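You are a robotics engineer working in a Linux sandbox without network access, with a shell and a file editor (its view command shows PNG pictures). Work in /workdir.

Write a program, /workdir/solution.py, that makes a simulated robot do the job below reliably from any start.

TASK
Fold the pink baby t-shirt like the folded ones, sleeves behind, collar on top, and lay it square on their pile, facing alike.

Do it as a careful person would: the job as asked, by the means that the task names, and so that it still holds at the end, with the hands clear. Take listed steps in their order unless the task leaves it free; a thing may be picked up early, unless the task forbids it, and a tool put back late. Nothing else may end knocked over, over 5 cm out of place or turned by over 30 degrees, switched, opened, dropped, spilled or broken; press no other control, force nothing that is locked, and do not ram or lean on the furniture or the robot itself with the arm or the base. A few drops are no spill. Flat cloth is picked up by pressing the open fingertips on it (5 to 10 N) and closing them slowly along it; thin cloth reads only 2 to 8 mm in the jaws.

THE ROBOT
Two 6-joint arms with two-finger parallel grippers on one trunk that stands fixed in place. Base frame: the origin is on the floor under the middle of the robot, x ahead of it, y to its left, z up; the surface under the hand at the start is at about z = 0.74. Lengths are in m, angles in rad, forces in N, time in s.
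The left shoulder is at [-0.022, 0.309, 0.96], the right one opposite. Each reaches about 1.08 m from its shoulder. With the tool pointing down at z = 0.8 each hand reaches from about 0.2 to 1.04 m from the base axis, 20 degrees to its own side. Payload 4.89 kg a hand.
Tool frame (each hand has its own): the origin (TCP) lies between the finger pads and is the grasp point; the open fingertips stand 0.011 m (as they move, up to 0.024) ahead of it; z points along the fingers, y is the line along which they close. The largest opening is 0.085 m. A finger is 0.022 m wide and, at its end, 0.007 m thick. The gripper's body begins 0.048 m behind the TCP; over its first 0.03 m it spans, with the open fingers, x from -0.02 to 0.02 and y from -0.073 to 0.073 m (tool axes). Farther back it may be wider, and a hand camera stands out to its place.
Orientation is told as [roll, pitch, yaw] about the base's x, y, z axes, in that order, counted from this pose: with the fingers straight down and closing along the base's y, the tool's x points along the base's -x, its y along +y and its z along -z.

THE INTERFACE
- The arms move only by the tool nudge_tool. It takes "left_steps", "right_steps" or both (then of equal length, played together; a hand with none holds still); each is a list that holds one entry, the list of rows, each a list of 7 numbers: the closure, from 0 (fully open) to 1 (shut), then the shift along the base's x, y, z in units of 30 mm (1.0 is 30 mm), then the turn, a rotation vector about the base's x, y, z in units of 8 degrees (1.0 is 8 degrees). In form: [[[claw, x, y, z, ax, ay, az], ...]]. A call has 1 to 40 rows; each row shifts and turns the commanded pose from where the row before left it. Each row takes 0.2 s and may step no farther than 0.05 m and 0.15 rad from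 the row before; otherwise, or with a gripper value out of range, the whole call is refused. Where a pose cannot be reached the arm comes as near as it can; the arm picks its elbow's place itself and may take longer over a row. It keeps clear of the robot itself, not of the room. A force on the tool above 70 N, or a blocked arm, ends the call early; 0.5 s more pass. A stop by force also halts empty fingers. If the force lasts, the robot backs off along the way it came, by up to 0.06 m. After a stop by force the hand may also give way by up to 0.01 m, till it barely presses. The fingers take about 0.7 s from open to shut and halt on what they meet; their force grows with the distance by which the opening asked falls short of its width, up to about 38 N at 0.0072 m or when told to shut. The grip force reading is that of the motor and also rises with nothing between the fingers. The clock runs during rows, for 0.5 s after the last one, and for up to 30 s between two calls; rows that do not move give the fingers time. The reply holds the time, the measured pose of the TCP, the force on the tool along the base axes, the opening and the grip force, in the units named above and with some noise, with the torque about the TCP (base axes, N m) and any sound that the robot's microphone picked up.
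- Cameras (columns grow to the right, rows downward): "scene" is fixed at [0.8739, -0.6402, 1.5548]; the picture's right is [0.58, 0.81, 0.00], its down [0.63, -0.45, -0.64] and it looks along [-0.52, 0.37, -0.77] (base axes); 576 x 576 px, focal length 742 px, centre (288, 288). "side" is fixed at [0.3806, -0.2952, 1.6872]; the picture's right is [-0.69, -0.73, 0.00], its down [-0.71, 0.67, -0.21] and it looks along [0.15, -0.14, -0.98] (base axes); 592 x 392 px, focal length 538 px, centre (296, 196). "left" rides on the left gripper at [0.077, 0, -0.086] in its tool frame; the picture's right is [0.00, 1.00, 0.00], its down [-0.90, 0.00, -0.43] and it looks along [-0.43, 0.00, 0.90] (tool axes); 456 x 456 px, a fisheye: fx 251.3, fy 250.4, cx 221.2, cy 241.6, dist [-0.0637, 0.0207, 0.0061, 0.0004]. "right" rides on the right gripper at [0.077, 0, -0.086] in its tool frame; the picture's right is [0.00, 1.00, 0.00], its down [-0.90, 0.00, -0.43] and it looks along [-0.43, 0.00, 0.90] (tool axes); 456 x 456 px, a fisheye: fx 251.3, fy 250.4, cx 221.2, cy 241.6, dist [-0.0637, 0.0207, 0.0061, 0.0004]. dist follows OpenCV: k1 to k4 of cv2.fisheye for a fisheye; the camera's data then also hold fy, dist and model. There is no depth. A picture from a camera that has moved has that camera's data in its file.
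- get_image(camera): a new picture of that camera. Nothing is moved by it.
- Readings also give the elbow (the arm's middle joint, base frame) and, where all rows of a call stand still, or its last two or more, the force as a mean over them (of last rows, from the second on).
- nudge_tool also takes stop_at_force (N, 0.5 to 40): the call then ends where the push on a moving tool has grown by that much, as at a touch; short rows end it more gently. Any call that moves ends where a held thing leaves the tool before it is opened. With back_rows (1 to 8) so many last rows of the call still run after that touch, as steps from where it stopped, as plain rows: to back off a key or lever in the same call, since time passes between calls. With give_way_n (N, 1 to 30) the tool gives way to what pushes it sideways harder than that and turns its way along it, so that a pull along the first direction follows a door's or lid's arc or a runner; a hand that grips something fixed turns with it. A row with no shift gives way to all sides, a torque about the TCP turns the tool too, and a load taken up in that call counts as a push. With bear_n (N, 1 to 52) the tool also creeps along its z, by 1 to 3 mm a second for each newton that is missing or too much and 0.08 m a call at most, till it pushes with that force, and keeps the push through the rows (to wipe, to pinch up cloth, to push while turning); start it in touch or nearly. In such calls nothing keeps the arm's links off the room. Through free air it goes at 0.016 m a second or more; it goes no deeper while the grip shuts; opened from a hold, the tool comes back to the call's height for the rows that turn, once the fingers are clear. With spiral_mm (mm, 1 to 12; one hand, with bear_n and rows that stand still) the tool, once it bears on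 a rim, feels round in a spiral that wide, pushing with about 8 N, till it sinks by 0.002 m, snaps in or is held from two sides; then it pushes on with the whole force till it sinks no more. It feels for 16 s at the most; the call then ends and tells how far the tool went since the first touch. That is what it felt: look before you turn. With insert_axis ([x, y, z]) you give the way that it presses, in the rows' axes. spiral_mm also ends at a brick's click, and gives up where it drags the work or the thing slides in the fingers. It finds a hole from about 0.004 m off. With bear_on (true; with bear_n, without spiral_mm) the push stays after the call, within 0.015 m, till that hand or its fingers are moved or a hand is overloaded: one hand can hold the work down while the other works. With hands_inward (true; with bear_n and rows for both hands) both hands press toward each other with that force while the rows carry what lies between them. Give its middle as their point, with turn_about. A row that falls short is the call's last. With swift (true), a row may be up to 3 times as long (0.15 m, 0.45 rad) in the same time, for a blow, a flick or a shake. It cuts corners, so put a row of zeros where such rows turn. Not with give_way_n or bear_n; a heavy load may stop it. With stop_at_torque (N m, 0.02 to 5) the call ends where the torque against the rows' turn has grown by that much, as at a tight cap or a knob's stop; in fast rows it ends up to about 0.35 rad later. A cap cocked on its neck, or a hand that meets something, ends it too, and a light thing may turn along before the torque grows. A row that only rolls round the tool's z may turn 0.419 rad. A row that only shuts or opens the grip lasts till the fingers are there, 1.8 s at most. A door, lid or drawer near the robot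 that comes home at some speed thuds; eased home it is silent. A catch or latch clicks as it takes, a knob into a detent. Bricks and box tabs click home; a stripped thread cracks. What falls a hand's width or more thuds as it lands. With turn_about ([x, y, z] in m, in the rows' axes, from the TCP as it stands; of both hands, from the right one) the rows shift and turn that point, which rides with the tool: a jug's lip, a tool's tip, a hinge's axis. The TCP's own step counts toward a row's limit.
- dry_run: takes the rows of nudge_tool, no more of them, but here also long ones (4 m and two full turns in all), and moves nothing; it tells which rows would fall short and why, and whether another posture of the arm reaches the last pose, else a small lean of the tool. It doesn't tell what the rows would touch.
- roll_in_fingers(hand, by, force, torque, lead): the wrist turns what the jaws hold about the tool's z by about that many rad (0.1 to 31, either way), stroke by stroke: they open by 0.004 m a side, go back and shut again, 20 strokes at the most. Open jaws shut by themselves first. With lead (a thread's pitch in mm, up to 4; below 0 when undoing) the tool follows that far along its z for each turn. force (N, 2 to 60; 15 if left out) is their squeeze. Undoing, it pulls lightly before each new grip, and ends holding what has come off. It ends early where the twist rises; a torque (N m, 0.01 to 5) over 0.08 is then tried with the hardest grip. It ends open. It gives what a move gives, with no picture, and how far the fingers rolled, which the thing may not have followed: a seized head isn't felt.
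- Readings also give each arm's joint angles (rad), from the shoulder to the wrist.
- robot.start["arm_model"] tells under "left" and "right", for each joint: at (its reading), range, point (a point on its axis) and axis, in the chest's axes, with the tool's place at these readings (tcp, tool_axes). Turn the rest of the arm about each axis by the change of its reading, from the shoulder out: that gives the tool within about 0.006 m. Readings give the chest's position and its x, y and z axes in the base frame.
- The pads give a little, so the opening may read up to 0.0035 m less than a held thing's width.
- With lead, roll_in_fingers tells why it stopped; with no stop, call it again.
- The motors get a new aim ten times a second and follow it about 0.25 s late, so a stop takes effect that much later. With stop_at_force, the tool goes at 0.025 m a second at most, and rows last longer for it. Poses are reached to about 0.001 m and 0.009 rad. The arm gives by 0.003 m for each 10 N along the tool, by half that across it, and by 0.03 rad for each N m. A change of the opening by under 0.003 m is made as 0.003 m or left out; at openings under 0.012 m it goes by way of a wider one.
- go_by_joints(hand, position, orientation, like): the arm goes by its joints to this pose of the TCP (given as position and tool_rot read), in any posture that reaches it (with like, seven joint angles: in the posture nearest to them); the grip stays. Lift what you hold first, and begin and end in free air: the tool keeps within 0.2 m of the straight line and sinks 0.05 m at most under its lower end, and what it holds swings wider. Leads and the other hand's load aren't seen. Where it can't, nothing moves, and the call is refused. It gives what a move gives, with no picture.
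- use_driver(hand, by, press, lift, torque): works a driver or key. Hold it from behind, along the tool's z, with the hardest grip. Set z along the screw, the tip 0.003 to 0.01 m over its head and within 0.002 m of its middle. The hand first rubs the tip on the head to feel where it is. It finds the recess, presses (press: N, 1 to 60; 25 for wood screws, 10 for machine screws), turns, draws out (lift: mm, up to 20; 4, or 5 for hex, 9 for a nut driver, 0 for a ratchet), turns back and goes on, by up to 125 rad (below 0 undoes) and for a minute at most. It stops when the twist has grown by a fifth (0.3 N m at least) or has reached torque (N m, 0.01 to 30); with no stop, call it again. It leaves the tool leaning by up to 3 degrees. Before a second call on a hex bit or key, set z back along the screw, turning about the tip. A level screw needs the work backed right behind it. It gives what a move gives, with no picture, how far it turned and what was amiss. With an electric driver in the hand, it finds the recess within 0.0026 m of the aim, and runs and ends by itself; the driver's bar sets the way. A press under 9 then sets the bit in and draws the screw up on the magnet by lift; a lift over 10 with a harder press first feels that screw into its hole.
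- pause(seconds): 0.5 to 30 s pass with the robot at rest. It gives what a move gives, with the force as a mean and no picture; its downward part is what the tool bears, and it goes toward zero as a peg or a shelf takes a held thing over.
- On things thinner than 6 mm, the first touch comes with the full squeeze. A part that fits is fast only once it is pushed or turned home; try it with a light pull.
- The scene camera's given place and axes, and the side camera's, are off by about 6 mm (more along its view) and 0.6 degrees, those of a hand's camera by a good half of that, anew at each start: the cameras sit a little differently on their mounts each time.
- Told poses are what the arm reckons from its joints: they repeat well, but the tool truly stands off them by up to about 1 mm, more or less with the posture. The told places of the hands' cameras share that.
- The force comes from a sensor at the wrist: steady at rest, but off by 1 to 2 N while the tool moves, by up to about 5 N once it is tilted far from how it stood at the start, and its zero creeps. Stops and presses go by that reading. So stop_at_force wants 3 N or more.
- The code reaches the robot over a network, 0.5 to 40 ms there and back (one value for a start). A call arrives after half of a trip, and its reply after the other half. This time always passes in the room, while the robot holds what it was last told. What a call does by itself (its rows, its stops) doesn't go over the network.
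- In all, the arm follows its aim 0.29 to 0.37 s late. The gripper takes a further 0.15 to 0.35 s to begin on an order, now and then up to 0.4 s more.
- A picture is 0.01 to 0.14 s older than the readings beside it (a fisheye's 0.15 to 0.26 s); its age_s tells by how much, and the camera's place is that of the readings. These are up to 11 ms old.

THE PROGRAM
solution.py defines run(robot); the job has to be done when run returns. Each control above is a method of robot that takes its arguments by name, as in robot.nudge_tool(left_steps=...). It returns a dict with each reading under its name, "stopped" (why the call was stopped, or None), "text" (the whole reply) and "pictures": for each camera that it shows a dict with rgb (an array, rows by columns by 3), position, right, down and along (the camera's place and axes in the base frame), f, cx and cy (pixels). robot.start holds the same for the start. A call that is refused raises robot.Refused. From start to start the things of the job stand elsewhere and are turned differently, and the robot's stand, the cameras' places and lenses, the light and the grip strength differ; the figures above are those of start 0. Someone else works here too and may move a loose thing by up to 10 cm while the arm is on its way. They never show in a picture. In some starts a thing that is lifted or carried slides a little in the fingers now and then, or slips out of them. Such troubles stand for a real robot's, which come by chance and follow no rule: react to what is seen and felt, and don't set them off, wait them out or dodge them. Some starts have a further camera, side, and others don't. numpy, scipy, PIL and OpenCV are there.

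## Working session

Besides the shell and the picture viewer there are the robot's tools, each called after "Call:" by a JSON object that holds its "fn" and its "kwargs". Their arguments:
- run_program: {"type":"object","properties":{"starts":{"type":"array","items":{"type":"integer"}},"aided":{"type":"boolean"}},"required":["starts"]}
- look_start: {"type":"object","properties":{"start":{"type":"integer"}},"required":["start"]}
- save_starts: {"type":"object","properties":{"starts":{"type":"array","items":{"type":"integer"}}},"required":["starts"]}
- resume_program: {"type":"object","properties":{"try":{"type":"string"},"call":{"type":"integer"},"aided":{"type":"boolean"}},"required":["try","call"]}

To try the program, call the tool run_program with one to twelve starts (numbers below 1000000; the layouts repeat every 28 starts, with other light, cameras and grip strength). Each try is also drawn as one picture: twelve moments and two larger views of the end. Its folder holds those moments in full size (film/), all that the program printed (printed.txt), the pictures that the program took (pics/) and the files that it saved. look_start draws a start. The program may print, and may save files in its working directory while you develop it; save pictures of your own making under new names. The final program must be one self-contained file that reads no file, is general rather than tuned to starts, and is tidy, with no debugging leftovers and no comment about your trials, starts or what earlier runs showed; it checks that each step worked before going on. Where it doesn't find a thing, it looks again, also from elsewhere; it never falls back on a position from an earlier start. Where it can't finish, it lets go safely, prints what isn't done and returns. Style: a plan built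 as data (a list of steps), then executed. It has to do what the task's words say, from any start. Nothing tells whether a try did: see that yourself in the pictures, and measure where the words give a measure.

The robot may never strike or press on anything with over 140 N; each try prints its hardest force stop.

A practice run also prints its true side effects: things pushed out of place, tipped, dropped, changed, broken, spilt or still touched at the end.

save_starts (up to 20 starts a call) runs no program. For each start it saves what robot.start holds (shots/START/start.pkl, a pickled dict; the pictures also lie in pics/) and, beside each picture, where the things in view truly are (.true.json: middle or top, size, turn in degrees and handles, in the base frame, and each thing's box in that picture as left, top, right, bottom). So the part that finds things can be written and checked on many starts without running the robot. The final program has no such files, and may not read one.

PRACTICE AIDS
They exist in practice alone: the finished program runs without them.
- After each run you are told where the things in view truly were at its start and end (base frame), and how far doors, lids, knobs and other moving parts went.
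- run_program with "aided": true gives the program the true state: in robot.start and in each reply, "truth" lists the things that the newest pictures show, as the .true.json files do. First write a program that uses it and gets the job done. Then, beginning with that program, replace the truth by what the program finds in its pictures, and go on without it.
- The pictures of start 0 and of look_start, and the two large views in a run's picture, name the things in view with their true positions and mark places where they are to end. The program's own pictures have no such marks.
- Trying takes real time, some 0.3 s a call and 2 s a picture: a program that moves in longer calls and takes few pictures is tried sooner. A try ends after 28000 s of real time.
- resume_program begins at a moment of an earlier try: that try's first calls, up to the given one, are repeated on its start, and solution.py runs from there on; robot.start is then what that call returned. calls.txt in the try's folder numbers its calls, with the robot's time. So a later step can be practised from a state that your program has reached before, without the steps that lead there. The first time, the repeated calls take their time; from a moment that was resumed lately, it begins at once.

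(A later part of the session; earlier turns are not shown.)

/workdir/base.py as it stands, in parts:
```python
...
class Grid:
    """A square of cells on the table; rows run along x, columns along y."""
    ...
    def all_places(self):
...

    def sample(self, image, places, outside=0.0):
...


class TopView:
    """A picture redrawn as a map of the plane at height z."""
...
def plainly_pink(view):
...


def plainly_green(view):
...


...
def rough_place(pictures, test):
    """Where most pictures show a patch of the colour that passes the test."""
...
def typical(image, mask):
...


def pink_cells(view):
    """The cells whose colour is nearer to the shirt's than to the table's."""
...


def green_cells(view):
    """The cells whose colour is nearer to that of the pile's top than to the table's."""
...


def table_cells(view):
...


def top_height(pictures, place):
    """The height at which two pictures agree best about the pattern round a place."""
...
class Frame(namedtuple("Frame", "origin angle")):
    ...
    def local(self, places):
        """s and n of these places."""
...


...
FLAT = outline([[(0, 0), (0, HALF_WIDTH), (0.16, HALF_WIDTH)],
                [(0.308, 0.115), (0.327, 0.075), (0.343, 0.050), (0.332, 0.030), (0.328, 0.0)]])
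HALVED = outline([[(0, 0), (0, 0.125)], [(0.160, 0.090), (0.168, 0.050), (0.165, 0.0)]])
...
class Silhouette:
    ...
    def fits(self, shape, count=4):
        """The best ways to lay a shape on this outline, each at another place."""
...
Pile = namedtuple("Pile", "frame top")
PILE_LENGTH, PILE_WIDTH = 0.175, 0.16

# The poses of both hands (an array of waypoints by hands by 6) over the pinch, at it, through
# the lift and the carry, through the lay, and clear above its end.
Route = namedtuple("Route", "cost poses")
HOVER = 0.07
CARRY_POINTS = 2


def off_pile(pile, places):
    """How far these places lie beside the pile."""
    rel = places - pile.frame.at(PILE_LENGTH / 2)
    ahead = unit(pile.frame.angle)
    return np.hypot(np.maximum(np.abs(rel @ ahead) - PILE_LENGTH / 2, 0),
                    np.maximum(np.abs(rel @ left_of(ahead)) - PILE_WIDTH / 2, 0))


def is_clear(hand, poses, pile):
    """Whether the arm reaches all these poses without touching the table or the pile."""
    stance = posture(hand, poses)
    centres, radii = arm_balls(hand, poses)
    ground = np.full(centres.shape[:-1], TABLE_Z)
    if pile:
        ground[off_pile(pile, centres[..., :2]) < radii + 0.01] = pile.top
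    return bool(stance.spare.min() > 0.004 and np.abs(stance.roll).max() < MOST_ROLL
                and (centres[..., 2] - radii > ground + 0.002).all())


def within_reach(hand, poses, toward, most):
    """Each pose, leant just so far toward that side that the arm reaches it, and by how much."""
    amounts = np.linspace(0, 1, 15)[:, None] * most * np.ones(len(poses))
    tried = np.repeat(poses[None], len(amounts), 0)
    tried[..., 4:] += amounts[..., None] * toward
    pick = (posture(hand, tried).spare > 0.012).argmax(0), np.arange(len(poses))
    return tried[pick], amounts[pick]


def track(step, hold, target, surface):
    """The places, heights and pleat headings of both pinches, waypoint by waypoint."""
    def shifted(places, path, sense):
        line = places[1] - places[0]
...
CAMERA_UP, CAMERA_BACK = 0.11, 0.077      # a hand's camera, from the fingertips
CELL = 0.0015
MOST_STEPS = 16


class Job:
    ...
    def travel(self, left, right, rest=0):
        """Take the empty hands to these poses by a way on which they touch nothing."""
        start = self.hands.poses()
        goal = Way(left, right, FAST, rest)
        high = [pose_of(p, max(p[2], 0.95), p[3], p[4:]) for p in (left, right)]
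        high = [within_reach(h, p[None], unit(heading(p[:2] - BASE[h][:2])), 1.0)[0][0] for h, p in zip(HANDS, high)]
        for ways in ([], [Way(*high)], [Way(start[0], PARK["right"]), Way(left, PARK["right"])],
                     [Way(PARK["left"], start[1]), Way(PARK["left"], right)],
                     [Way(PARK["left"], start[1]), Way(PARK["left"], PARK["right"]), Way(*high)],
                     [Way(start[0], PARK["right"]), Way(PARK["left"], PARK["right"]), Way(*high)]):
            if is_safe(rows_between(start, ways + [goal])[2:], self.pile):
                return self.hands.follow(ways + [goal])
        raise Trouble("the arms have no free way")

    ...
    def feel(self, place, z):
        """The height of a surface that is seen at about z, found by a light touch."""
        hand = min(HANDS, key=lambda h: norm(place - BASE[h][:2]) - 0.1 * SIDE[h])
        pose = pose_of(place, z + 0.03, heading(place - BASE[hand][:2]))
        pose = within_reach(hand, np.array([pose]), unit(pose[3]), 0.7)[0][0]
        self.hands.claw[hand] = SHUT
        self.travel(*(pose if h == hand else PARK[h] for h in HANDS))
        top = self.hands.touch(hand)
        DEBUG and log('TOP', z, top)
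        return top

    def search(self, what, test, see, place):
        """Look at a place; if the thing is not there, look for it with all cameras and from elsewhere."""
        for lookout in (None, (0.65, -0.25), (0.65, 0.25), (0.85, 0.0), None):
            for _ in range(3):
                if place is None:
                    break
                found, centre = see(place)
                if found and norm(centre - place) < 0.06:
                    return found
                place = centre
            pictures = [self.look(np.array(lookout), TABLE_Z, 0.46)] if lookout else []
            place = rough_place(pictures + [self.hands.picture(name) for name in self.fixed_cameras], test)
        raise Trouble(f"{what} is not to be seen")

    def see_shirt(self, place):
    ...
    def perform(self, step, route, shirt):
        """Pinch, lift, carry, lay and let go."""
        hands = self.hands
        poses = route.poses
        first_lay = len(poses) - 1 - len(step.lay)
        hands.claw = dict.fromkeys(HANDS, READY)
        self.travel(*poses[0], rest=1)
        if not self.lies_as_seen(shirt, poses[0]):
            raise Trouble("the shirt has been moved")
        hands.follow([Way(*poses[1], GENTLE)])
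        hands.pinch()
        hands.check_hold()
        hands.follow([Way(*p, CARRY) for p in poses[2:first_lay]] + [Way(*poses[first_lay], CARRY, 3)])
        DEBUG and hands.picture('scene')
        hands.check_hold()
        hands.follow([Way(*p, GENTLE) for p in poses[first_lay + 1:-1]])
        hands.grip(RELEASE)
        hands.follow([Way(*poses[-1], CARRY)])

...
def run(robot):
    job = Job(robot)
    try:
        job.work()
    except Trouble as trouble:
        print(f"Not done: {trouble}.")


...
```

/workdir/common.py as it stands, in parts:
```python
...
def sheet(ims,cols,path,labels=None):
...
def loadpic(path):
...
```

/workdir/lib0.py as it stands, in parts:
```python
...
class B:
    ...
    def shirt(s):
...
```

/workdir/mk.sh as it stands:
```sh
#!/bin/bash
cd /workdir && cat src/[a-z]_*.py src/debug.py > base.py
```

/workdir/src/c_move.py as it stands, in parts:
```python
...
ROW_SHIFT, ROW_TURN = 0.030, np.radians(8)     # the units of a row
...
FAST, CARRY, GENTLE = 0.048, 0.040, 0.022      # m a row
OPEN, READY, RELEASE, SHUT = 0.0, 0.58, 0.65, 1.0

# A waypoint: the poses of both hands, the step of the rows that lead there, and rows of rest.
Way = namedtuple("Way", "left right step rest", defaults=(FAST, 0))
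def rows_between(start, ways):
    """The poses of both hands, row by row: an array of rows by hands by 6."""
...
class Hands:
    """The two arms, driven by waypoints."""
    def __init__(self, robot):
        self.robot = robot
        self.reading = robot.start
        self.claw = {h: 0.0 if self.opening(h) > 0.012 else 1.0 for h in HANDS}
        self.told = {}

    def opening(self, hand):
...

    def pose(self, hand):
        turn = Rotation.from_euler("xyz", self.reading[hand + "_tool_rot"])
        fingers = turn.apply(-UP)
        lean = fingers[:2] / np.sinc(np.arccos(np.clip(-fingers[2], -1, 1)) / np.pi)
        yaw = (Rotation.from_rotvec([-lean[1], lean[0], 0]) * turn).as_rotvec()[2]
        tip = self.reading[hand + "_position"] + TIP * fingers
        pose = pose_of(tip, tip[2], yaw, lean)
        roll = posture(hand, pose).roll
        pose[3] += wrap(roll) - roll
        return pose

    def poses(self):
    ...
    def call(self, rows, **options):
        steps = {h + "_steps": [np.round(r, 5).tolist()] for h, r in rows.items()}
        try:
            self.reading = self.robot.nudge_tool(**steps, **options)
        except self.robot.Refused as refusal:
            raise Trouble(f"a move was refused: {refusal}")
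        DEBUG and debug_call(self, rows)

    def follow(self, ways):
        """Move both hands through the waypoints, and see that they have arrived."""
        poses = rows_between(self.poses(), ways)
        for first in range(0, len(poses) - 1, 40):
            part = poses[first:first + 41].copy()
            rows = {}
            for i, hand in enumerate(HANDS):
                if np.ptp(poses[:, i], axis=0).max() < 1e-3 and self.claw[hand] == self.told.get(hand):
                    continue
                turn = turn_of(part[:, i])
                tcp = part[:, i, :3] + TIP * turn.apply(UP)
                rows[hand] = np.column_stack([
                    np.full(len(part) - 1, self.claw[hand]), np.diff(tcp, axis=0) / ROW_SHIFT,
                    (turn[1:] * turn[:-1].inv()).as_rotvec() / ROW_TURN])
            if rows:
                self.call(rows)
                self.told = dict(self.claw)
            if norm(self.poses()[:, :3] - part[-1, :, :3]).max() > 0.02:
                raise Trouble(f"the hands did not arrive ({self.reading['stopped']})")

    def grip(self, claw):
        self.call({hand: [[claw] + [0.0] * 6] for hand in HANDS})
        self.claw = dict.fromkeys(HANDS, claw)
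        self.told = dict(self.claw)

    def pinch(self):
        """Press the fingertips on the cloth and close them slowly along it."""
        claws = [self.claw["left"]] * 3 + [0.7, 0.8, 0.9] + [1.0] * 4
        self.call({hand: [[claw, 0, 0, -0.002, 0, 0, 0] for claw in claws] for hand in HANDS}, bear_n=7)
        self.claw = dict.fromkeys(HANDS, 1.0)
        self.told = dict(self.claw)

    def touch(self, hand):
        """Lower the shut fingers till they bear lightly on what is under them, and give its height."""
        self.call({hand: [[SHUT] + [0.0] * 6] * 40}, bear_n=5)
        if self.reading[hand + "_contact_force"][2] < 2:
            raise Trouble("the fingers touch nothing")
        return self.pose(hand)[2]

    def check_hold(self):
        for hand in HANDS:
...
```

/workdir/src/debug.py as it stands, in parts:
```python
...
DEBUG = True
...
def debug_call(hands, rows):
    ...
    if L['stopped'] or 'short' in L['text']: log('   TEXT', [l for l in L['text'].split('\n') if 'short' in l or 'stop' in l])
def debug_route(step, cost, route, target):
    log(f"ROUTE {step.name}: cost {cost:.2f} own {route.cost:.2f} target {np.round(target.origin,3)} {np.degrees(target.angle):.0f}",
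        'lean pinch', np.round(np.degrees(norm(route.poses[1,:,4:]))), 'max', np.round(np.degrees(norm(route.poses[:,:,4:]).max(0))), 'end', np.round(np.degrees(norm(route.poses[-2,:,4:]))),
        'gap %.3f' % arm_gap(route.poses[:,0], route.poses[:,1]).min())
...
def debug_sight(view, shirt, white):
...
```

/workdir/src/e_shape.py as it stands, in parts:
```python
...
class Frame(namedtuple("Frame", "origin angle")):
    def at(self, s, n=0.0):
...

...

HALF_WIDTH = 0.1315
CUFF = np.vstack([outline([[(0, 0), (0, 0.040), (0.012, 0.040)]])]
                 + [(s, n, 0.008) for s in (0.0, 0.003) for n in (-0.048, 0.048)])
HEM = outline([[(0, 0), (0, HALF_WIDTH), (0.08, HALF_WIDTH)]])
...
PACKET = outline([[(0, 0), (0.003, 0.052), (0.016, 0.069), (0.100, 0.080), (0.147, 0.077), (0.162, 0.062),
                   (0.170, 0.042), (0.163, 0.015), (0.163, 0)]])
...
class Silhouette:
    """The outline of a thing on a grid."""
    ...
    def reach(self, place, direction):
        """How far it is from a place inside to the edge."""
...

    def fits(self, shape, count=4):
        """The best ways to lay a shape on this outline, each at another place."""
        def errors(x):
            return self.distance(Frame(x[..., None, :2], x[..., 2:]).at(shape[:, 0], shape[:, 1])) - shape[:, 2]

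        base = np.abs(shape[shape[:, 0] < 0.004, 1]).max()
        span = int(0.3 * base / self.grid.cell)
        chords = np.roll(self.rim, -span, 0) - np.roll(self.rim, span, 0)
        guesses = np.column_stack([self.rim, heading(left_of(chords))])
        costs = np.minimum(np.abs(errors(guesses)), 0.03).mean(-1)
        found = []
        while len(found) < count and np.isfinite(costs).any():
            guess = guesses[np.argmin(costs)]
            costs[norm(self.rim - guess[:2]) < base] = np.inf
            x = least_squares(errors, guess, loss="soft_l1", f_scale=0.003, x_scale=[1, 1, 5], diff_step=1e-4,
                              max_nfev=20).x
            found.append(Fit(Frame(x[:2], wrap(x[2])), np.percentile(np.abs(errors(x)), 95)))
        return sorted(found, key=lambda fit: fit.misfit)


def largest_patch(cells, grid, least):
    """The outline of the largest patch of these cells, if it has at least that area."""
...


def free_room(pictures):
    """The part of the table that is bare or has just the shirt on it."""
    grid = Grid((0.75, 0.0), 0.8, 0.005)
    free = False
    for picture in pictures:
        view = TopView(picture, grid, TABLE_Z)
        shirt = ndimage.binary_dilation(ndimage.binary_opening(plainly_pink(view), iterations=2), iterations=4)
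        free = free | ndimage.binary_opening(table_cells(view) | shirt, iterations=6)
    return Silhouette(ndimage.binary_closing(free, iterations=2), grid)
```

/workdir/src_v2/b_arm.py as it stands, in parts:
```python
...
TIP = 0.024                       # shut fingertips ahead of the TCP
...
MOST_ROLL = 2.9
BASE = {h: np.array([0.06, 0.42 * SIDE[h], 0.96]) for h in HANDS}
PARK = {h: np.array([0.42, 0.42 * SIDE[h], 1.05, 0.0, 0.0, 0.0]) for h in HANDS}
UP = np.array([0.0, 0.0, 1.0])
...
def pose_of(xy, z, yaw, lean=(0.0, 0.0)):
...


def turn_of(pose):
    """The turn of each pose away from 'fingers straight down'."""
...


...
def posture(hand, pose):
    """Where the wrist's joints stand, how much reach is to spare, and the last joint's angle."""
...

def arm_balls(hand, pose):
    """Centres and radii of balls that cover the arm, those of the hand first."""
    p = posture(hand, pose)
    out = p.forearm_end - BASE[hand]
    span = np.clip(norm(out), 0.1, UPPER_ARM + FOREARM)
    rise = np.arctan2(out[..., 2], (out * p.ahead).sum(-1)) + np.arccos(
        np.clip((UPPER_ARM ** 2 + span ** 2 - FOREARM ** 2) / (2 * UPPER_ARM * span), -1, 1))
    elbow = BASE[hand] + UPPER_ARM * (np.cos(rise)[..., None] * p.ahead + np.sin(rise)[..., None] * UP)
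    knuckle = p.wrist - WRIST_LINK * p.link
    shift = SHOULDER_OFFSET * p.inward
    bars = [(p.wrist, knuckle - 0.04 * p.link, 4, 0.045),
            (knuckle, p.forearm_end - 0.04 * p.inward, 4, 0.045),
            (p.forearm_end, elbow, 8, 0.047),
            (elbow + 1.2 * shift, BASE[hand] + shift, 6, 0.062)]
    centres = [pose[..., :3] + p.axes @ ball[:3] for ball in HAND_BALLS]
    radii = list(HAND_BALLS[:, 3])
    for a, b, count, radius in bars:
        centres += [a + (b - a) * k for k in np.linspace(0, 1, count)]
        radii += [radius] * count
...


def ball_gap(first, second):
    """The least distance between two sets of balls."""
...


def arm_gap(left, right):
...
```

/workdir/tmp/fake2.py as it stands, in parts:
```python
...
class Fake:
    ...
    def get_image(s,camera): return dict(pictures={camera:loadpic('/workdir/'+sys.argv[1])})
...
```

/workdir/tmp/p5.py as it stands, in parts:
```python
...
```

```bash
cd /workdir && cut -c1-130 runs/037_start7/log.txt; python -c "
from common import *
import glob
sheet([loadpic(f)['rgb'] for f in sorted(glob.glob('runs/037_start7/pics/*left.png'))[-5:]],3,'tmp/a.png')"
```

```text
   call 3 rows t=16.0 wall=26 | l [0.916, 0.277, 0.891, -0.168, -0.007, 0.003] F=[0.1, 0.1, -0.4] o=0.0 | r [0.42, -0.42, 1.05, 0.
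   call 6 rows t=17.8 wall=28 | l [0.861, 0.283, 1.052, -0.168, 0.002, -0.004] F=[-0.3, 0.1, -0.2] o=0.0853 | r [0.42, -0.421, 1.0
PILE [0.9175 0.2752] -45.3 0.8 0.003297629884094931
LEANS [0.21428571 0.17857143 0.         0.         0.03571429]
   call 18 rows t=22.2 wall=32 | l [1.007, 0.364, 0.866, -2.362, 0.211, -0.015] F=[-0.4, 0.0, 0.1] o=0.0853 | r [0.42, -0.421, 1.0
   call 6 rows t=24.0 wall=35 | l [1.007, 0.364, 0.743, -2.363, 0.186, -0.009] F=[-0.7, -0.2, 0.2] o=0.0853 | r [0.42, -0.42, 1.04
   call 14 rows t=27.4 wall=40 | l [0.921, 0.276, 0.74, -2.353, 0.008, -0.005] F=[2.4, 1.8, 6.4] o=0.0861 | r [0.42, -0.42, 1.05, 
   call 8 rows t=29.6 wall=44 | l [0.943, 0.3, 0.857, -2.364, 0.022, -0.002] F=[-0.6, 0.3, -0.3] o=0.0853 | r [0.421, -0.42, 1.051
   call 18 rows t=33.8 wall=48 | l [0.851, 0.212, 1.05, -0.26, -0.001, 0.002] F=[0.0, -0.1, 0.0] o=0.0853 | r [0.42, -0.42, 1.051,
PILE [0.8493 0.2203] -50.5 0.8 0.003022155867327456
LEANS [0. 0. 0. 0. 0.]
   call 9 rows t=36.2 wall=51 | l [0.752, 0.14, 0.86, 0.697, 0.234, 0.192] F=[-1.0, -0.2, -0.3] o=0.0853 | r [0.42, -0.42, 1.05, -
   call 6 rows t=38.0 wall=54 | l [0.753, 0.14, 0.736, 0.686, 0.233, 0.188] F=[-1.5, -0.2, -0.1] o=0.0853 | r [0.42, -0.42, 1.05, 
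   call 13 rows t=41.2 wall=61 | l [0.848, 0.219, 0.738, 0.694, 0.232, 0.188] F=[-3.1, -1.9, 3.6] o=0.0853 | r [0.42, -0.42, 1.05,
   call 8 rows t=43.4 wall=65 | l [0.823, 0.197, 0.859, 0.683, 0.231, 0.194] F=[-0.9, -0.1, -0.6] o=0.0853 | r [0.42, -0.42, 1.05,
   call 11 rows t=46.2 wall=67 | l [0.867, 0.286, 1.051, -0.161, -0.004, 0.006] F=[-0.2, -0.4, -0.1] o=0.0853 | r [0.42, -0.42, 1.
PILE [0.9108 0.2763] -49.7 0.8 0.0032371979920426384
```

View /workdir/tmp/a.png

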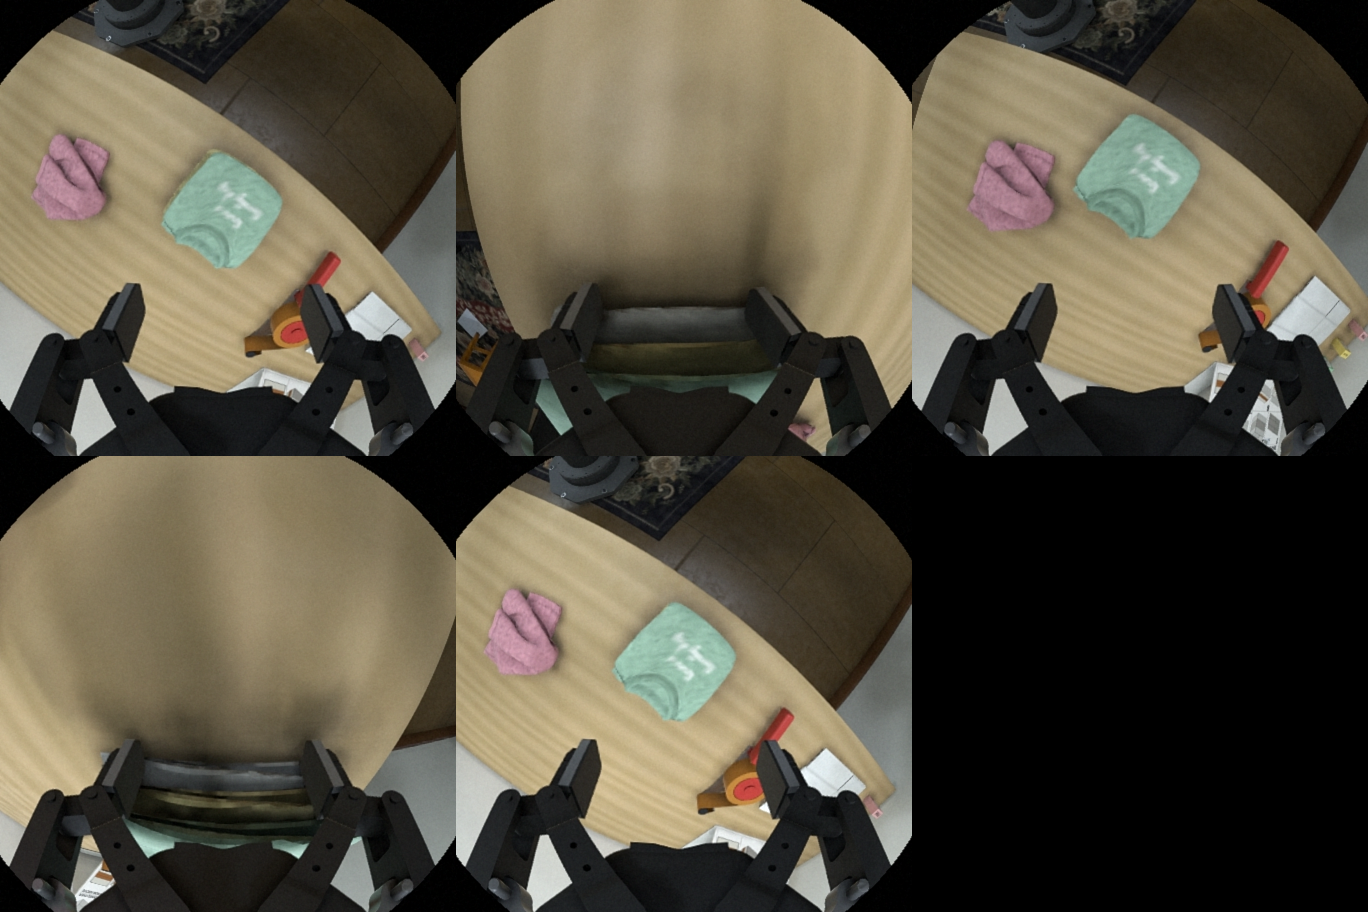

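```bash
cd /workdir && ls runs | tr '\n' ' '; echo; grep -v hover runs/013_start21/log.txt | sed -e 's/wall=[0-9]*//' | cut -c1-250 | tail -32
```

```text
003_start7 004_start9 005_start9 006_start9 007_start9 008_start9 009_start9 010_start9 011_start9 012_start0 012_start1 012_start10 012_start11 012_start12 012_start14 012_start18 012_start21 012_start22 012_start4 012_start6 012_start7 013_start10 013_start12 013_start21 013_start22 013_start6 013_start7 014_start6 015_start12 016_start10 017_start12 018_start10 019_start6 020_start6 021_start10 022_start6 023_start6 024_start6 025_start6 026_start6 027_start6 028_start12 029_start6 030_start6 031_start6 032_start6 033_start6 034_start0 034_start11 034_start14 034_start18 034_start2 034_start4 035_start20 035_start22 035_start23 035_start25 035_start26 035_start7 036_start20 036_start22 036_start23 036_start25 036_start26 036_start7 037_start7 
   call 3 rows t=79.6  | l [0.642, -0.216, 0.745, -1.824, 0.002, -0.001] F=[-0.4, 0.1, 0.1] o=0.036 | r [0.569, -0.491, 0.744, 1.323, 0.0, 0.0] F=[0.4, 0.1, 0.8] o=0.036 
   call 10 rows t=88.1  | l [0.643, -0.216, 0.743, -1.825, 0.006, -0.007] F=[0.3, -1.1, 8.3] o=0.0036 | r [0.57, -0.491, 0.742, 1.323, 0.006, -0.004] F=[0.5, 0.2, 7.3] o=0.0088 
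   call 18 rows t=92.4  | l [0.74, -0.193, 1.025, -1.596, 0.239, -0.216] F=[0.0, 0.7, 0.2] o=0.0036 | r [0.734, -0.477, 1.028, 1.543, -0.005, 0.001] F=[-0.5, -0.1, -0.4] o=0.0036 
   call 19 rows t=96.9  | l [0.531, -0.188, 0.747, -1.586, 0.0, 0.002] F=[0.7, 0.0, 1.0] o=0.0036 | r [0.525, -0.473, 0.746, 1.552, 0.003, 0.002] F=[1.1, 0.0, 3.1] o=0.0036 
   call 1 rows t=98.3  | l [0.531, -0.188, 0.746, -1.586, 0.0, 0.002] F=[-0.2, 0.1, 0.2] o=0.0296 | r [0.525, -0.473, 0.745, 1.552, 0.003, 0.002] F=[-0.6, -0.6, 0.1] o=0.0296 
   call 2 rows t=99.4  | l [0.526, -0.188, 0.82, -1.595, 0.0, 0.0] F=[-0.6, 0.1, -0.6] o=0.0296 | r [0.519, -0.473, 0.819, 1.552, -0.003, -0.007] F=[0.0, -0.8, 0.0] o=0.0296 
   call 16 rows t=103.3  | l [0.419, 0.419, 1.049, 0.003, -0.002, -0.002] F=[-0.4, -0.5, 0.1] o=0.0848 | r [0.646, -0.315, 1.08, 0.175, 0.007, 0.005] F=[0.7, -1.0, 0.5] o=0.0852 
SIGHT 5 centre [ 0.621 -0.327] area 0.0677 white 0.00207 oL 18.4 (0.600 -0.164 -92) oR 8.9 (0.590 -0.494 89)
ROUTE fold the other side behind: cost 0.06 own 0.06 target [ 0.59  -0.494] 89 lean pinch [0. 0.] max [0. 0.] end [0. 0.] gap 0.138
   call 16 rows t=107.6  | l [0.663, -0.189, 0.811, -1.574, 0.002, -0.003] F=[-0.1, 0.4, 0.0] o=0.036 | r [0.664, -0.473, 0.811, 1.569, 0.005, -0.002] F=[-0.2, -0.2, -0.1] o=0.036 
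   call 4 rows t=109.1  | l [0.665, -0.188, 0.745, -1.566, -0.002, -0.002] F=[-0.4, 0.2, -0.2] o=0.036 | r [0.664, -0.473, 0.745, 1.569, -0.0, -0.002] F=[0.2, -0.8, 1.0] o=0.036 
   call 10 rows t=117.2  | l [0.665, -0.189, 0.742, -1.568, 0.002, -0.005] F=[-1.5, -0.9, 6.4] o=0.0036 | r [0.665, -0.473, 0.742, 1.569, 0.001, -0.004] F=[0.9, 0.2, 6.6] o=0.0076 
   call 10 rows t=119.8  | l [0.558, -0.19, 0.868, -1.565, -0.005, 0.005] F=[0.6, 0.1, -0.3] o=0.0036 | r [0.557, -0.474, 0.868, 1.576, -0.002, 0.005] F=[0.6, -0.1, -0.3] o=0.0036 
   call 9 rows t=122.3  | l [0.669, -0.191, 0.747, -1.574, 0.003, -0.006] F=[-0.5, 0.1, 1.7] o=0.004 | r [0.67, -0.474, 0.747, 1.567, -0.002, -0.004] F=[-0.4, -1.1, 0.9] o=0.0036 
   call 1 rows t=123.6  | l [0.669, -0.191, 0.746, -1.574, 0.003, -0.006] F=[-0.1, 0.3, 0.0] o=0.03 | r [0.67, -0.474, 0.747, 1.567, -0.002, -0.004] F=[-0.1, -1.2, 0.1] o=0.0296 
   call 2 rows t=124.7  | l [0.675, -0.189, 0.82, -1.574, 0.003, 0.003] F=[0.0, -0.1, -0.3] o=0.03 | r [0.674, -0.474, 0.819, 1.574, 0.004, 0.002] F=[-0.3, -0.5, -0.2] o=0.0296 
   call 14 rows t=128.2  | l [0.739, -0.03, 1.05, -0.581, -0.006, -0.004] F=[-0.2, -0.3, -0.1] o=0.0852 | r [0.42, -0.42, 1.05, 0.001, -0.0, 0.002] F=[0.8, -0.1, -0.3] o=0.0852 
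PILE [ 0.758  -0.0419] 6.3 0.79 0.00300932925220809
   call 14 rows t=131.7  | l [0.42, 0.42, 1.05, 0.0, 0.0, 0.005] F=[-0.1, -0.1, -0.8] o=0.0852 | r [0.64, -0.316, 1.08, 0.177, -0.003, -0.001] F=[-0.6, -0.6, -0.4] o=0.0852 
SIGHT 6 centre [ 0.607 -0.332] area 0.0498 white 0.00214 strip 5.1 (0.604 -0.496 89)
ROUTE fold it in half onto the pile: cost 0.55 own 0.55 target [ 0.672 -0.052] 6 lean pinch [15. 15.] max [18. 15.] end [15. 15.] gap 0.021
   call 18 rows t=136.4  | l [0.549, -0.33, 0.81, -0.014, 0.264, -0.006] F=[-0.6, 0.3, 0.4] o=0.0356 | r [0.662, -0.332, 0.81, -0.019, -0.26, 0.003] F=[0.6, 0.1, 0.0] o=0.0356 
   call 3 rows t=137.7  | l [0.55, -0.33, 0.746, -0.014, 0.262, -0.006] F=[0.6, 0.3, 1.5] o=0.0356 | r [0.664, -0.331, 0.745, -0.01, -0.26, 0.001] F=[1.3, -0.8, 0.7] o=0.036 
   call 10 rows t=146.8  | l [0.551, -0.331, 0.746, -0.013, 0.262, -0.008] F=[-0.6, 1.2, 7.1] o=0.0048 | r [0.664, -0.33, 0.744, -0.009, -0.258, 0.004] F=[-0.1, -0.4, 7.5] o=0.008 
   call 26 rows t=148.2  | l [0.549, -0.329, 0.877, -0.012, 0.269, -0.02] F=[-0.2, 1.0, -0.1] o=0.0048 | r [0.663, -0.332, 0.878, -0.009, -0.257, 0.004] F=[0.1, -0.9, 0.0] o=0.0 stopped in row 5 (right hand): the held thing left the tool; the command
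   TEXT ['stopped in row 5 (right hand): the held thing left the tool; the commanded pose is now the measured one']
the hands did not arrive (stopped in row 5 (right hand): the held thing left the tool; the commanded pose is now the measured one)
   call 1 rows t=150.1  | l [0.549, -0.329, 0.878, -0.012, 0.271, -0.02] F=[-0.3, 0.4, 0.9] o=0.0296 | r [0.663, -0.332, 0.878, -0.009, -0.258, 0.003] F=[-0.2, -0.8, 0.0] o=0.03 
   call 38 rows t=158.4  | l [0.739, -0.029, 1.05, -0.581, 0.003, -0.002] F=[-0.1, 0.2, -0.3] o=0.0852 | r [0.42, -0.42, 1.049, 0.0, -0.002, 0.0] F=[0.0, 0.1, 0.1] o=0.0852 
PILE [ 0.7583 -0.0424] 6.7 0.79 0.003202772384916898
   call 14 rows t=161.9  | l [0.42, 0.419, 1.049, -0.007, -0.004, 0.0] F=[-0.5, -0.5, -0.6] o=0.0852 | r [0.64, -0.316, 1.081, 0.173, 0.003, 0.002] F=[0.0, -0.5, -0.5] o=0.0852 
SIGHT 7 centre [ 0.581 -0.336] area 0.0279 white 0.00021 hem 29.4 (0.648 -0.327 -175)
```

```bash
cd /workdir && cat > tmp/sights.py <<'E'
from env import *
import re
def sights(d):
    """(k, Sight, view) for each shirt picture of a try."""
    log=open(d+'/log.txt').read()
    cs=[np.array(list(map(float,m.split()))) for m in re.findall(r'SIGHT \d+ centre \[([^\]]*)\]',log)]
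    pics=[loadpic(f) for f in sorted(glob.glob(d+'/pics/*.png')) if 'scene' not in f and 'side' not in f and '000_' not in f]
    pics=[p for p in pics if p['position'][2]>1.175]
    for c,p in zip(cs,pics):
        class J: survey=[];look=lambda *a:p
        keep=base.DEBUG;base.DEBUG=False
        yield Job.see_shirt(J(),c)[0]
        base.DEBUG=keep
if __name__=='__main__':
  T={'036_start7':(0.722,-0.082),'036_start20':(0.82,-0.052),'036_start22':(0.724,-0.031)}
  for d in sorted(glob.glob('../runs/03[46]_*')):
    S=list(sights(d))
    if len(S)<4: continue
    s=S[3];out=[]
    for f in s.shirt.fits(HALVED)[:2]:
        out.append('%.1f print %s'%(1000*f.misfit,f.frame.local(s.print_place)))
        if d[8:] in T: out.append('neck %s'%f.frame.local(np.array(T[d[8:]])))
    f=S[2].shirt.fits(FLAT)[0]
    print(d[8:],'flat print',f.frame.local(S[2].print_place),*out,sep=' | ')
E
cd tmp && python sights.py
```

```text
034_start0 | flat print | [0.227 0.004] | 8.8 print [0.071 0.008] | 21.2 print [ 0.093 -0.008]
034_start11 | flat print | [0.231 0.003] | 5.5 print [0.064 0.002] | 5.5 print [0.064 0.002]
034_start14 | flat print | [0.227 0.007] | 8.9 print [ 0.064 -0.   ] | 8.9 print [ 0.064 -0.   ]
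034_start18 | flat print | [0.231 0.002] | 8.5 print [0.066 0.011] | 8.5 print [0.066 0.011]
034_start2 | flat print | [0.236 0.003] | 7.8 print [0.065 0.007] | 14.3 print [0.099 0.004]
034_start4 | flat print | [0.229 0.005] | 5.7 print [0.066 0.008] | 5.7 print [0.066 0.008]
036_start20 | flat print | [0.228 0.   ] | 3.5 print [ 0.061 -0.006] | neck [ 0.161 -0.008] | 3.5 print [ 0.061 -0.006] | neck [ 0.161 -0.008]
036_start22 | flat print | [0.229 0.002] | 5.8 print [0.06  0.004] | neck [ 0.16  -0.007] | 5.9 print [0.06  0.002] | neck [ 0.16  -0.009]
036_start25 | flat print | [0.231 0.004] | 5.0 print [0.062 0.004] | 9.3 print [0.101 0.003]
036_start26 | flat print | [ 0.23 -0.  ] | 5.7 print [0.057 0.016] | 5.8 print [0.057 0.016]
036_start7 | flat print | [0.231 0.004] | 7.5 print [0.061 0.008] | neck [0.167 0.009] | 11.9 print [0.102 0.007] | neck [-0.004  0.007]
```

```bash
cd /workdir && cp -r src src_v3 && cat > src/a_head.py <<'E'
"""Fold the pink baby t-shirt and lay it on the pile of folded ones.

Every fold is made by gravity: both hands pinch the cloth on the line of the
fold, lift it till it hangs, and lay it down so that the flap ends underneath.
After each step a hand camera looks at the shirt from above, and the plan goes
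on from the last step whose result it shows. A pile that one of the arms cannot
reach is slid nearer for the last step and slid back afterwards.
"""
from collections import namedtuple
from itertools import permutations, product

import cv2
import numpy as np
from scipy import ndimage
from scipy.optimize import least_squares
from scipy.spatial.transform import Rotation

HANDS = ("left", "right")
SIDE = {"left": 1.0, "right": -1.0}
TABLE_Z = 0.74


class Trouble(Exception):
    """A step did not go as it should."""


class Slip(Trouble):
    """A hand has no hold of the cloth."""


def unit(angle):
    return np.stack([np.cos(angle), np.sin(angle)], -1)


def left_of(v):
    return np.stack([-v[..., 1], v[..., 0]], -1)


def heading(v):
    return np.arctan2(v[..., 1], v[..., 0])


def wrap(angle):
    return (angle + np.pi) % (2 * np.pi) - np.pi


def norm(v):
    return np.linalg.norm(v, axis=-1)
E
python - <<'E'
p='src/c_move.py';s=open(p).read()
a=s.index('    def follow(self')
s=s[:a]+'''    def follow(self, ways):
        """Move both hands through the waypoints, and see that they have arrived."""
        poses = rows_between(self.poses(), ways)
        for first in range(0, len(poses) - 1, 40):
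            part = poses[first:first + 41]
            rows = {}
            for i, hand in enumerate(HANDS):
                if np.ptp(poses[:, i], axis=0).max() < 1e-3 and self.claw[hand] == self.told.get(hand):
                    continue
                turn = turn_of(part[:, i])
                tcp = part[:, i, :3] + TIP * turn.apply(UP)
                rows[hand] = np.column_stack([
                    np.full(len(part) - 1, self.claw[hand]), np.diff(tcp, axis=0) / ROW_SHIFT,
                    (turn[1:] * turn[:-1].inv()).as_rotvec() / ROW_TURN])
            if rows:
                self.call(rows)
            if "left the tool" in str(self.reading["stopped"]) and self.claw["left"] == self.claw["right"] == SHUT:
                raise Slip("the cloth slipped out of a hand")
            if norm(self.poses()[:, :3] - part[-1, :, :3]).max() > 0.02:
                raise Trouble(f"the hands did not arrive ({self.reading['stopped']})")

    def grip(self, claw):
        self.call({hand: [[claw] + [0.0] * 6] for hand in HANDS})

    def pinch(self):
        """Press the fingertips on the cloth and close them slowly along it."""
        claws = [READY] * 3 + [0.7, 0.8, 0.9] + [SHUT] * 4
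        self.call({hand: [[claw, 0, 0, -0.002, 0, 0, 0] for claw in claws] for hand in HANDS}, bear_n=7)

    def stretch(self, most):
        """Draw the hands apart till the cloth is taut, to that width at most, and give the width to keep."""
        line = np.diff(self.poses()[::-1, :2], axis=0)[0]
        count = int(np.clip((most - norm(line)) / 0.006, 1, 40))
        shift = line * (most / norm(line) - 1) / (2 * count * ROW_SHIFT)
        self.call({hand: [[SHUT, *(SIDE[hand] * shift), 0, 0, 0, 0]] * count for hand in HANDS}, stop_at_force=3)
        return norm(np.diff(self.poses()[:, :2], axis=0)[0]) - 0.008 if self.reading["stopped"] else most

    def touch(self, hand):
        """Lower the shut fingers till they bear lightly on the cloth under them, and give its height."""
        self.call({hand: [[SHUT] + [0.0] * 6] * 40}, bear_n=5)
        if self.reading[hand + "_contact_force"][2] < 2:
            raise Trouble("the fingers touch nothing")
        return self.pose(hand)[2] + CLOTH_GIVE

    def holding(self):
        return [hand for hand in HANDS if self.claw[hand] == SHUT and self.opening(hand) > 0.0007]

    def check_hold(self):
        if len(self.holding()) < 2:
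            raise Slip("a hand holds no cloth")

    def picture(self, camera):
        return self.robot.get_image(camera=camera)["pictures"][camera]
'''
s=s.replace('''        DEBUG and debug_call(self, rows)
''','''        self.told.update({hand: r[-1][0] for hand, r in rows.items()})
        self.claw.update({hand: self.told[hand] for hand in rows})
        DEBUG and debug_call(self, rows)
''')
s=s.replace('''OPEN, READY, RELEASE, SHUT = 0.0, 0.58, 0.65, 1.0
''','''OPEN, READY, RELEASE, SHUT = 0.0, 0.58, 0.65, 1.0
CLOTH_GIVE = 0.0055                            # how far folded cloth gives under a light touch
''')
s=s.replace("self.claw = {h: 0.0 if self.opening(h) > 0.012 else 1.0 for h in HANDS}","self.claw = {h: OPEN if self.opening(h) > 0.012 else SHUT for h in HANDS}")
s=s.replace('''        pose = pose_of(tip, tip[2], yaw, lean)
        roll = posture(hand, pose).roll
        pose[3] += wrap(roll) - roll
        return pose
''','''        return unwound(hand, pose_of(tip, tip[2], yaw, lean))
''')
open(p,'w').write(s)

p='src/b_arm.py';s=open(p).read()
s=s.replace('''def arm_balls(hand, pose):''','''def unwound(hand, poses):
    """The poses, turned by whole turns so that the last joint stays near the middle of its range."""
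    roll = posture(hand, poses).roll.mean()
    return poses + [0, 0, 0, wrap(roll) - roll, 0, 0]


def radial(hand, places):
    """The direction from the arm's base to these places."""
    return unit(heading(places[..., :2] - BASE[hand][:2]))


def within_reach(hand, poses, toward, most):
    """Each pose, leant just so far toward that side that the arm reaches it, and by how much."""
    amounts = np.linspace(0, 1, 15)[:, None] * most * np.ones(len(poses))
    tried = np.repeat(poses[None], len(amounts), 0)
    tried[..., 4:] += amounts[..., None] * toward
    pick = (posture(hand, tried).spare > 0.012).argmax(0), np.arange(len(poses))
    return tried[pick], amounts[pick]


def leant_out(hand, pose):
    """The pose, leant away from the arm's base if the arm does not reach it otherwise."""
    return within_reach(hand, pose[None], radial(hand, pose), 1.0)[0][0]


def arm_balls(hand, pose):''')
open(p,'w').write(s)

p='src/e_shape.py';s=open(p).read()
a=s.index('def free_room(')
s=s[:a]+'''PILE_LENGTH, PILE_WIDTH = 0.175, 0.16


class Pile(namedtuple("Pile", "frame top")):
    @property
    def centre(self):
        return self.frame.at(PILE_LENGTH / 2)

    def distance(self, places):
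        """How far these places lie beside the pile."""
        inside = self.frame.local(places) - [PILE_LENGTH / 2, 0.0]
        return norm(np.maximum(np.abs(inside) - [PILE_LENGTH / 2, PILE_WIDTH / 2], 0))

    def shifted(self, shift):
        return Pile(Frame(self.frame.origin + shift, self.frame.angle), self.top)


def free_room(pictures, pile):
    """The part of the table that is bare or has just the shirt or the pile on it."""
    grid = Grid((0.75, 0.0), 0.8, 0.005)
    free = pile.distance(grid.all_places()) < 0.035
    for picture in pictures:
        view = TopView(picture, grid, TABLE_Z)
        shirt = ndimage.binary_dilation(ndimage.binary_opening(plainly_pink(view), iterations=2), iterations=4)
        free = free | ndimage.binary_opening(table_cells(view) | shirt, iterations=6)
    return Silhouette(ndimage.binary_closing(free, iterations=2), grid)


# shirt: its outline; floor: the height of what it lies on; print_place: the middle of its print,
# if that shows; green: the area of the pile's top that shows; pile; held: where the hands last let go
Sight = namedtuple("Sight", "shirt floor print_place green pile held")


def read_shirt(picture, place, floor, pile, held):
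    """What a picture shows of the shirt near that place, or None."""
    view = TopView(picture, Grid(place, 0.36, CELL), floor + (0.006 if floor == TABLE_Z else 0.014))
    cells = pink_cells(view)
    shirt = largest_patch(ndimage.binary_closing(cells, iterations=3), view.grid, 0.012)
    if shirt is None:
        return None
    white = ndimage.binary_erosion(shirt.mask, iterations=5) & ~cells & (view.bright > typical(view.bright, cells))
    print_place = view.grid.places(np.argwhere(white).mean(0)) if white.sum() * CELL ** 2 > 1e-4 else None
    green = ndimage.binary_opening(plainly_green(view), iterations=2) & (pile.distance(view.grid.all_places()) < 0.1)
    DEBUG and debug_sight(view, shirt, white)
    return Sight(shirt, floor, print_place, green.sum() * CELL ** 2, pile, held)


def faults_of(sight):
    """What is amiss with the shirt as a neatly folded one on the pile."""
    if sight.floor == TABLE_Z:
        return ["does not lie on the pile"]
    frame = sight.pile.frame
    rim = frame.local(sight.shirt.rim)
    size = np.ptp(rim, axis=0)
    overhang = np.array([[0.0, -PILE_WIDTH / 2] - rim.min(0), rim.max(0) - [PILE_LENGTH, PILE_WIDTH / 2]])
    DEBUG and log('PACKET', size.round(3), overhang.round(3).tolist(), 'fill %.3f green %.4f' % (sight.shirt.area / size.prod(), sight.green), sight.print_place is not None and frame.local(sight.print_place).round(3))
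    checks = {
        "has not the size of the others": np.abs(size - [PILE_LENGTH, PILE_WIDTH]).max() > 0.025,
        "is not flush with the pile": overhang.max() > 0.018 or overhang.min() < -0.025 or sight.green > 0.006,
        "is not square": sight.shirt.area < 0.85 * size.prod(),
        "does not show its front in the middle":
            sight.print_place is None or norm(sight.print_place - frame.at(HALVED_PRINT)) > 0.025}
    return [fault for fault, found in checks.items() if found]
'''
s=s.replace('''HALF_WIDTH = 0.1315
''','''CELL = 0.0015
HALF_WIDTH = 0.1315
FLAT_PRINT, HALVED_PRINT = 0.230, 0.063      # s of the print
''')
s=s.replace('''    def fits(self, shape''','''    def corners(self):
        """The sharpest corners, each as its place, the direction into it and the share of cloth round it."""
        cover = ndimage.gaussian_filter(self.mask.astype(np.float32), 0.02 / self.grid.cell)
        inward = unit(heading(np.stack([self.grid.sample(slope, self.rim) for slope in np.gradient(cover)], -1)))
        shares = self.grid.sample(cover, self.rim)
        found = []
        while shares.min() < 0.42:
            k = np.argmin(shares)
            found.append((self.rim[k], inward[k], shares[k]))
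            shares[norm(self.rim - self.rim[k]) < 0.06] = np.inf
        return found

    def fits(self, shape''')
open(p,'w').write(s)
E
cat > src/f_plan.py <<'E'


# --------------------------------------------------------------------- plan
# In each step both hands pinch the shirt, lift it and lay it down again, dragging it across
# the line between them. Seen from the first grip to the second, they drag to the left.
#   find:   reads the possible holds off the shirt as it lies; none where the step does not apply
#   grips:  s and n of the two pinches on the shirt
#   lift:   waypoints: how far along the drag from the pinch, and how high
#   lay:    waypoints: how far along the drag from the end (for both pinches or for each), and how high
#   ends:   s and n of the pinches once laid, where they differ from the grips
#   needs:  s and n of the corners of the room that it takes on the table; none if it goes on the pile
#   then:   the number of the step of the plan that it prepares
#   taut:   whether the hands move apart only as far as the cloth lets them
#   sides:  1, and -1 if the step may be mirrored
#   splays: how far the hands may lean apart, in the order tried

Step = namedtuple("Step", "name find grips lift lay ends needs then taut sides splays",
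                  defaults=(None, None, None, False, (1.0,), (0.0, 0.2)))

# places: of both pinches; outward: the heading of each pleat, away from the other hand;
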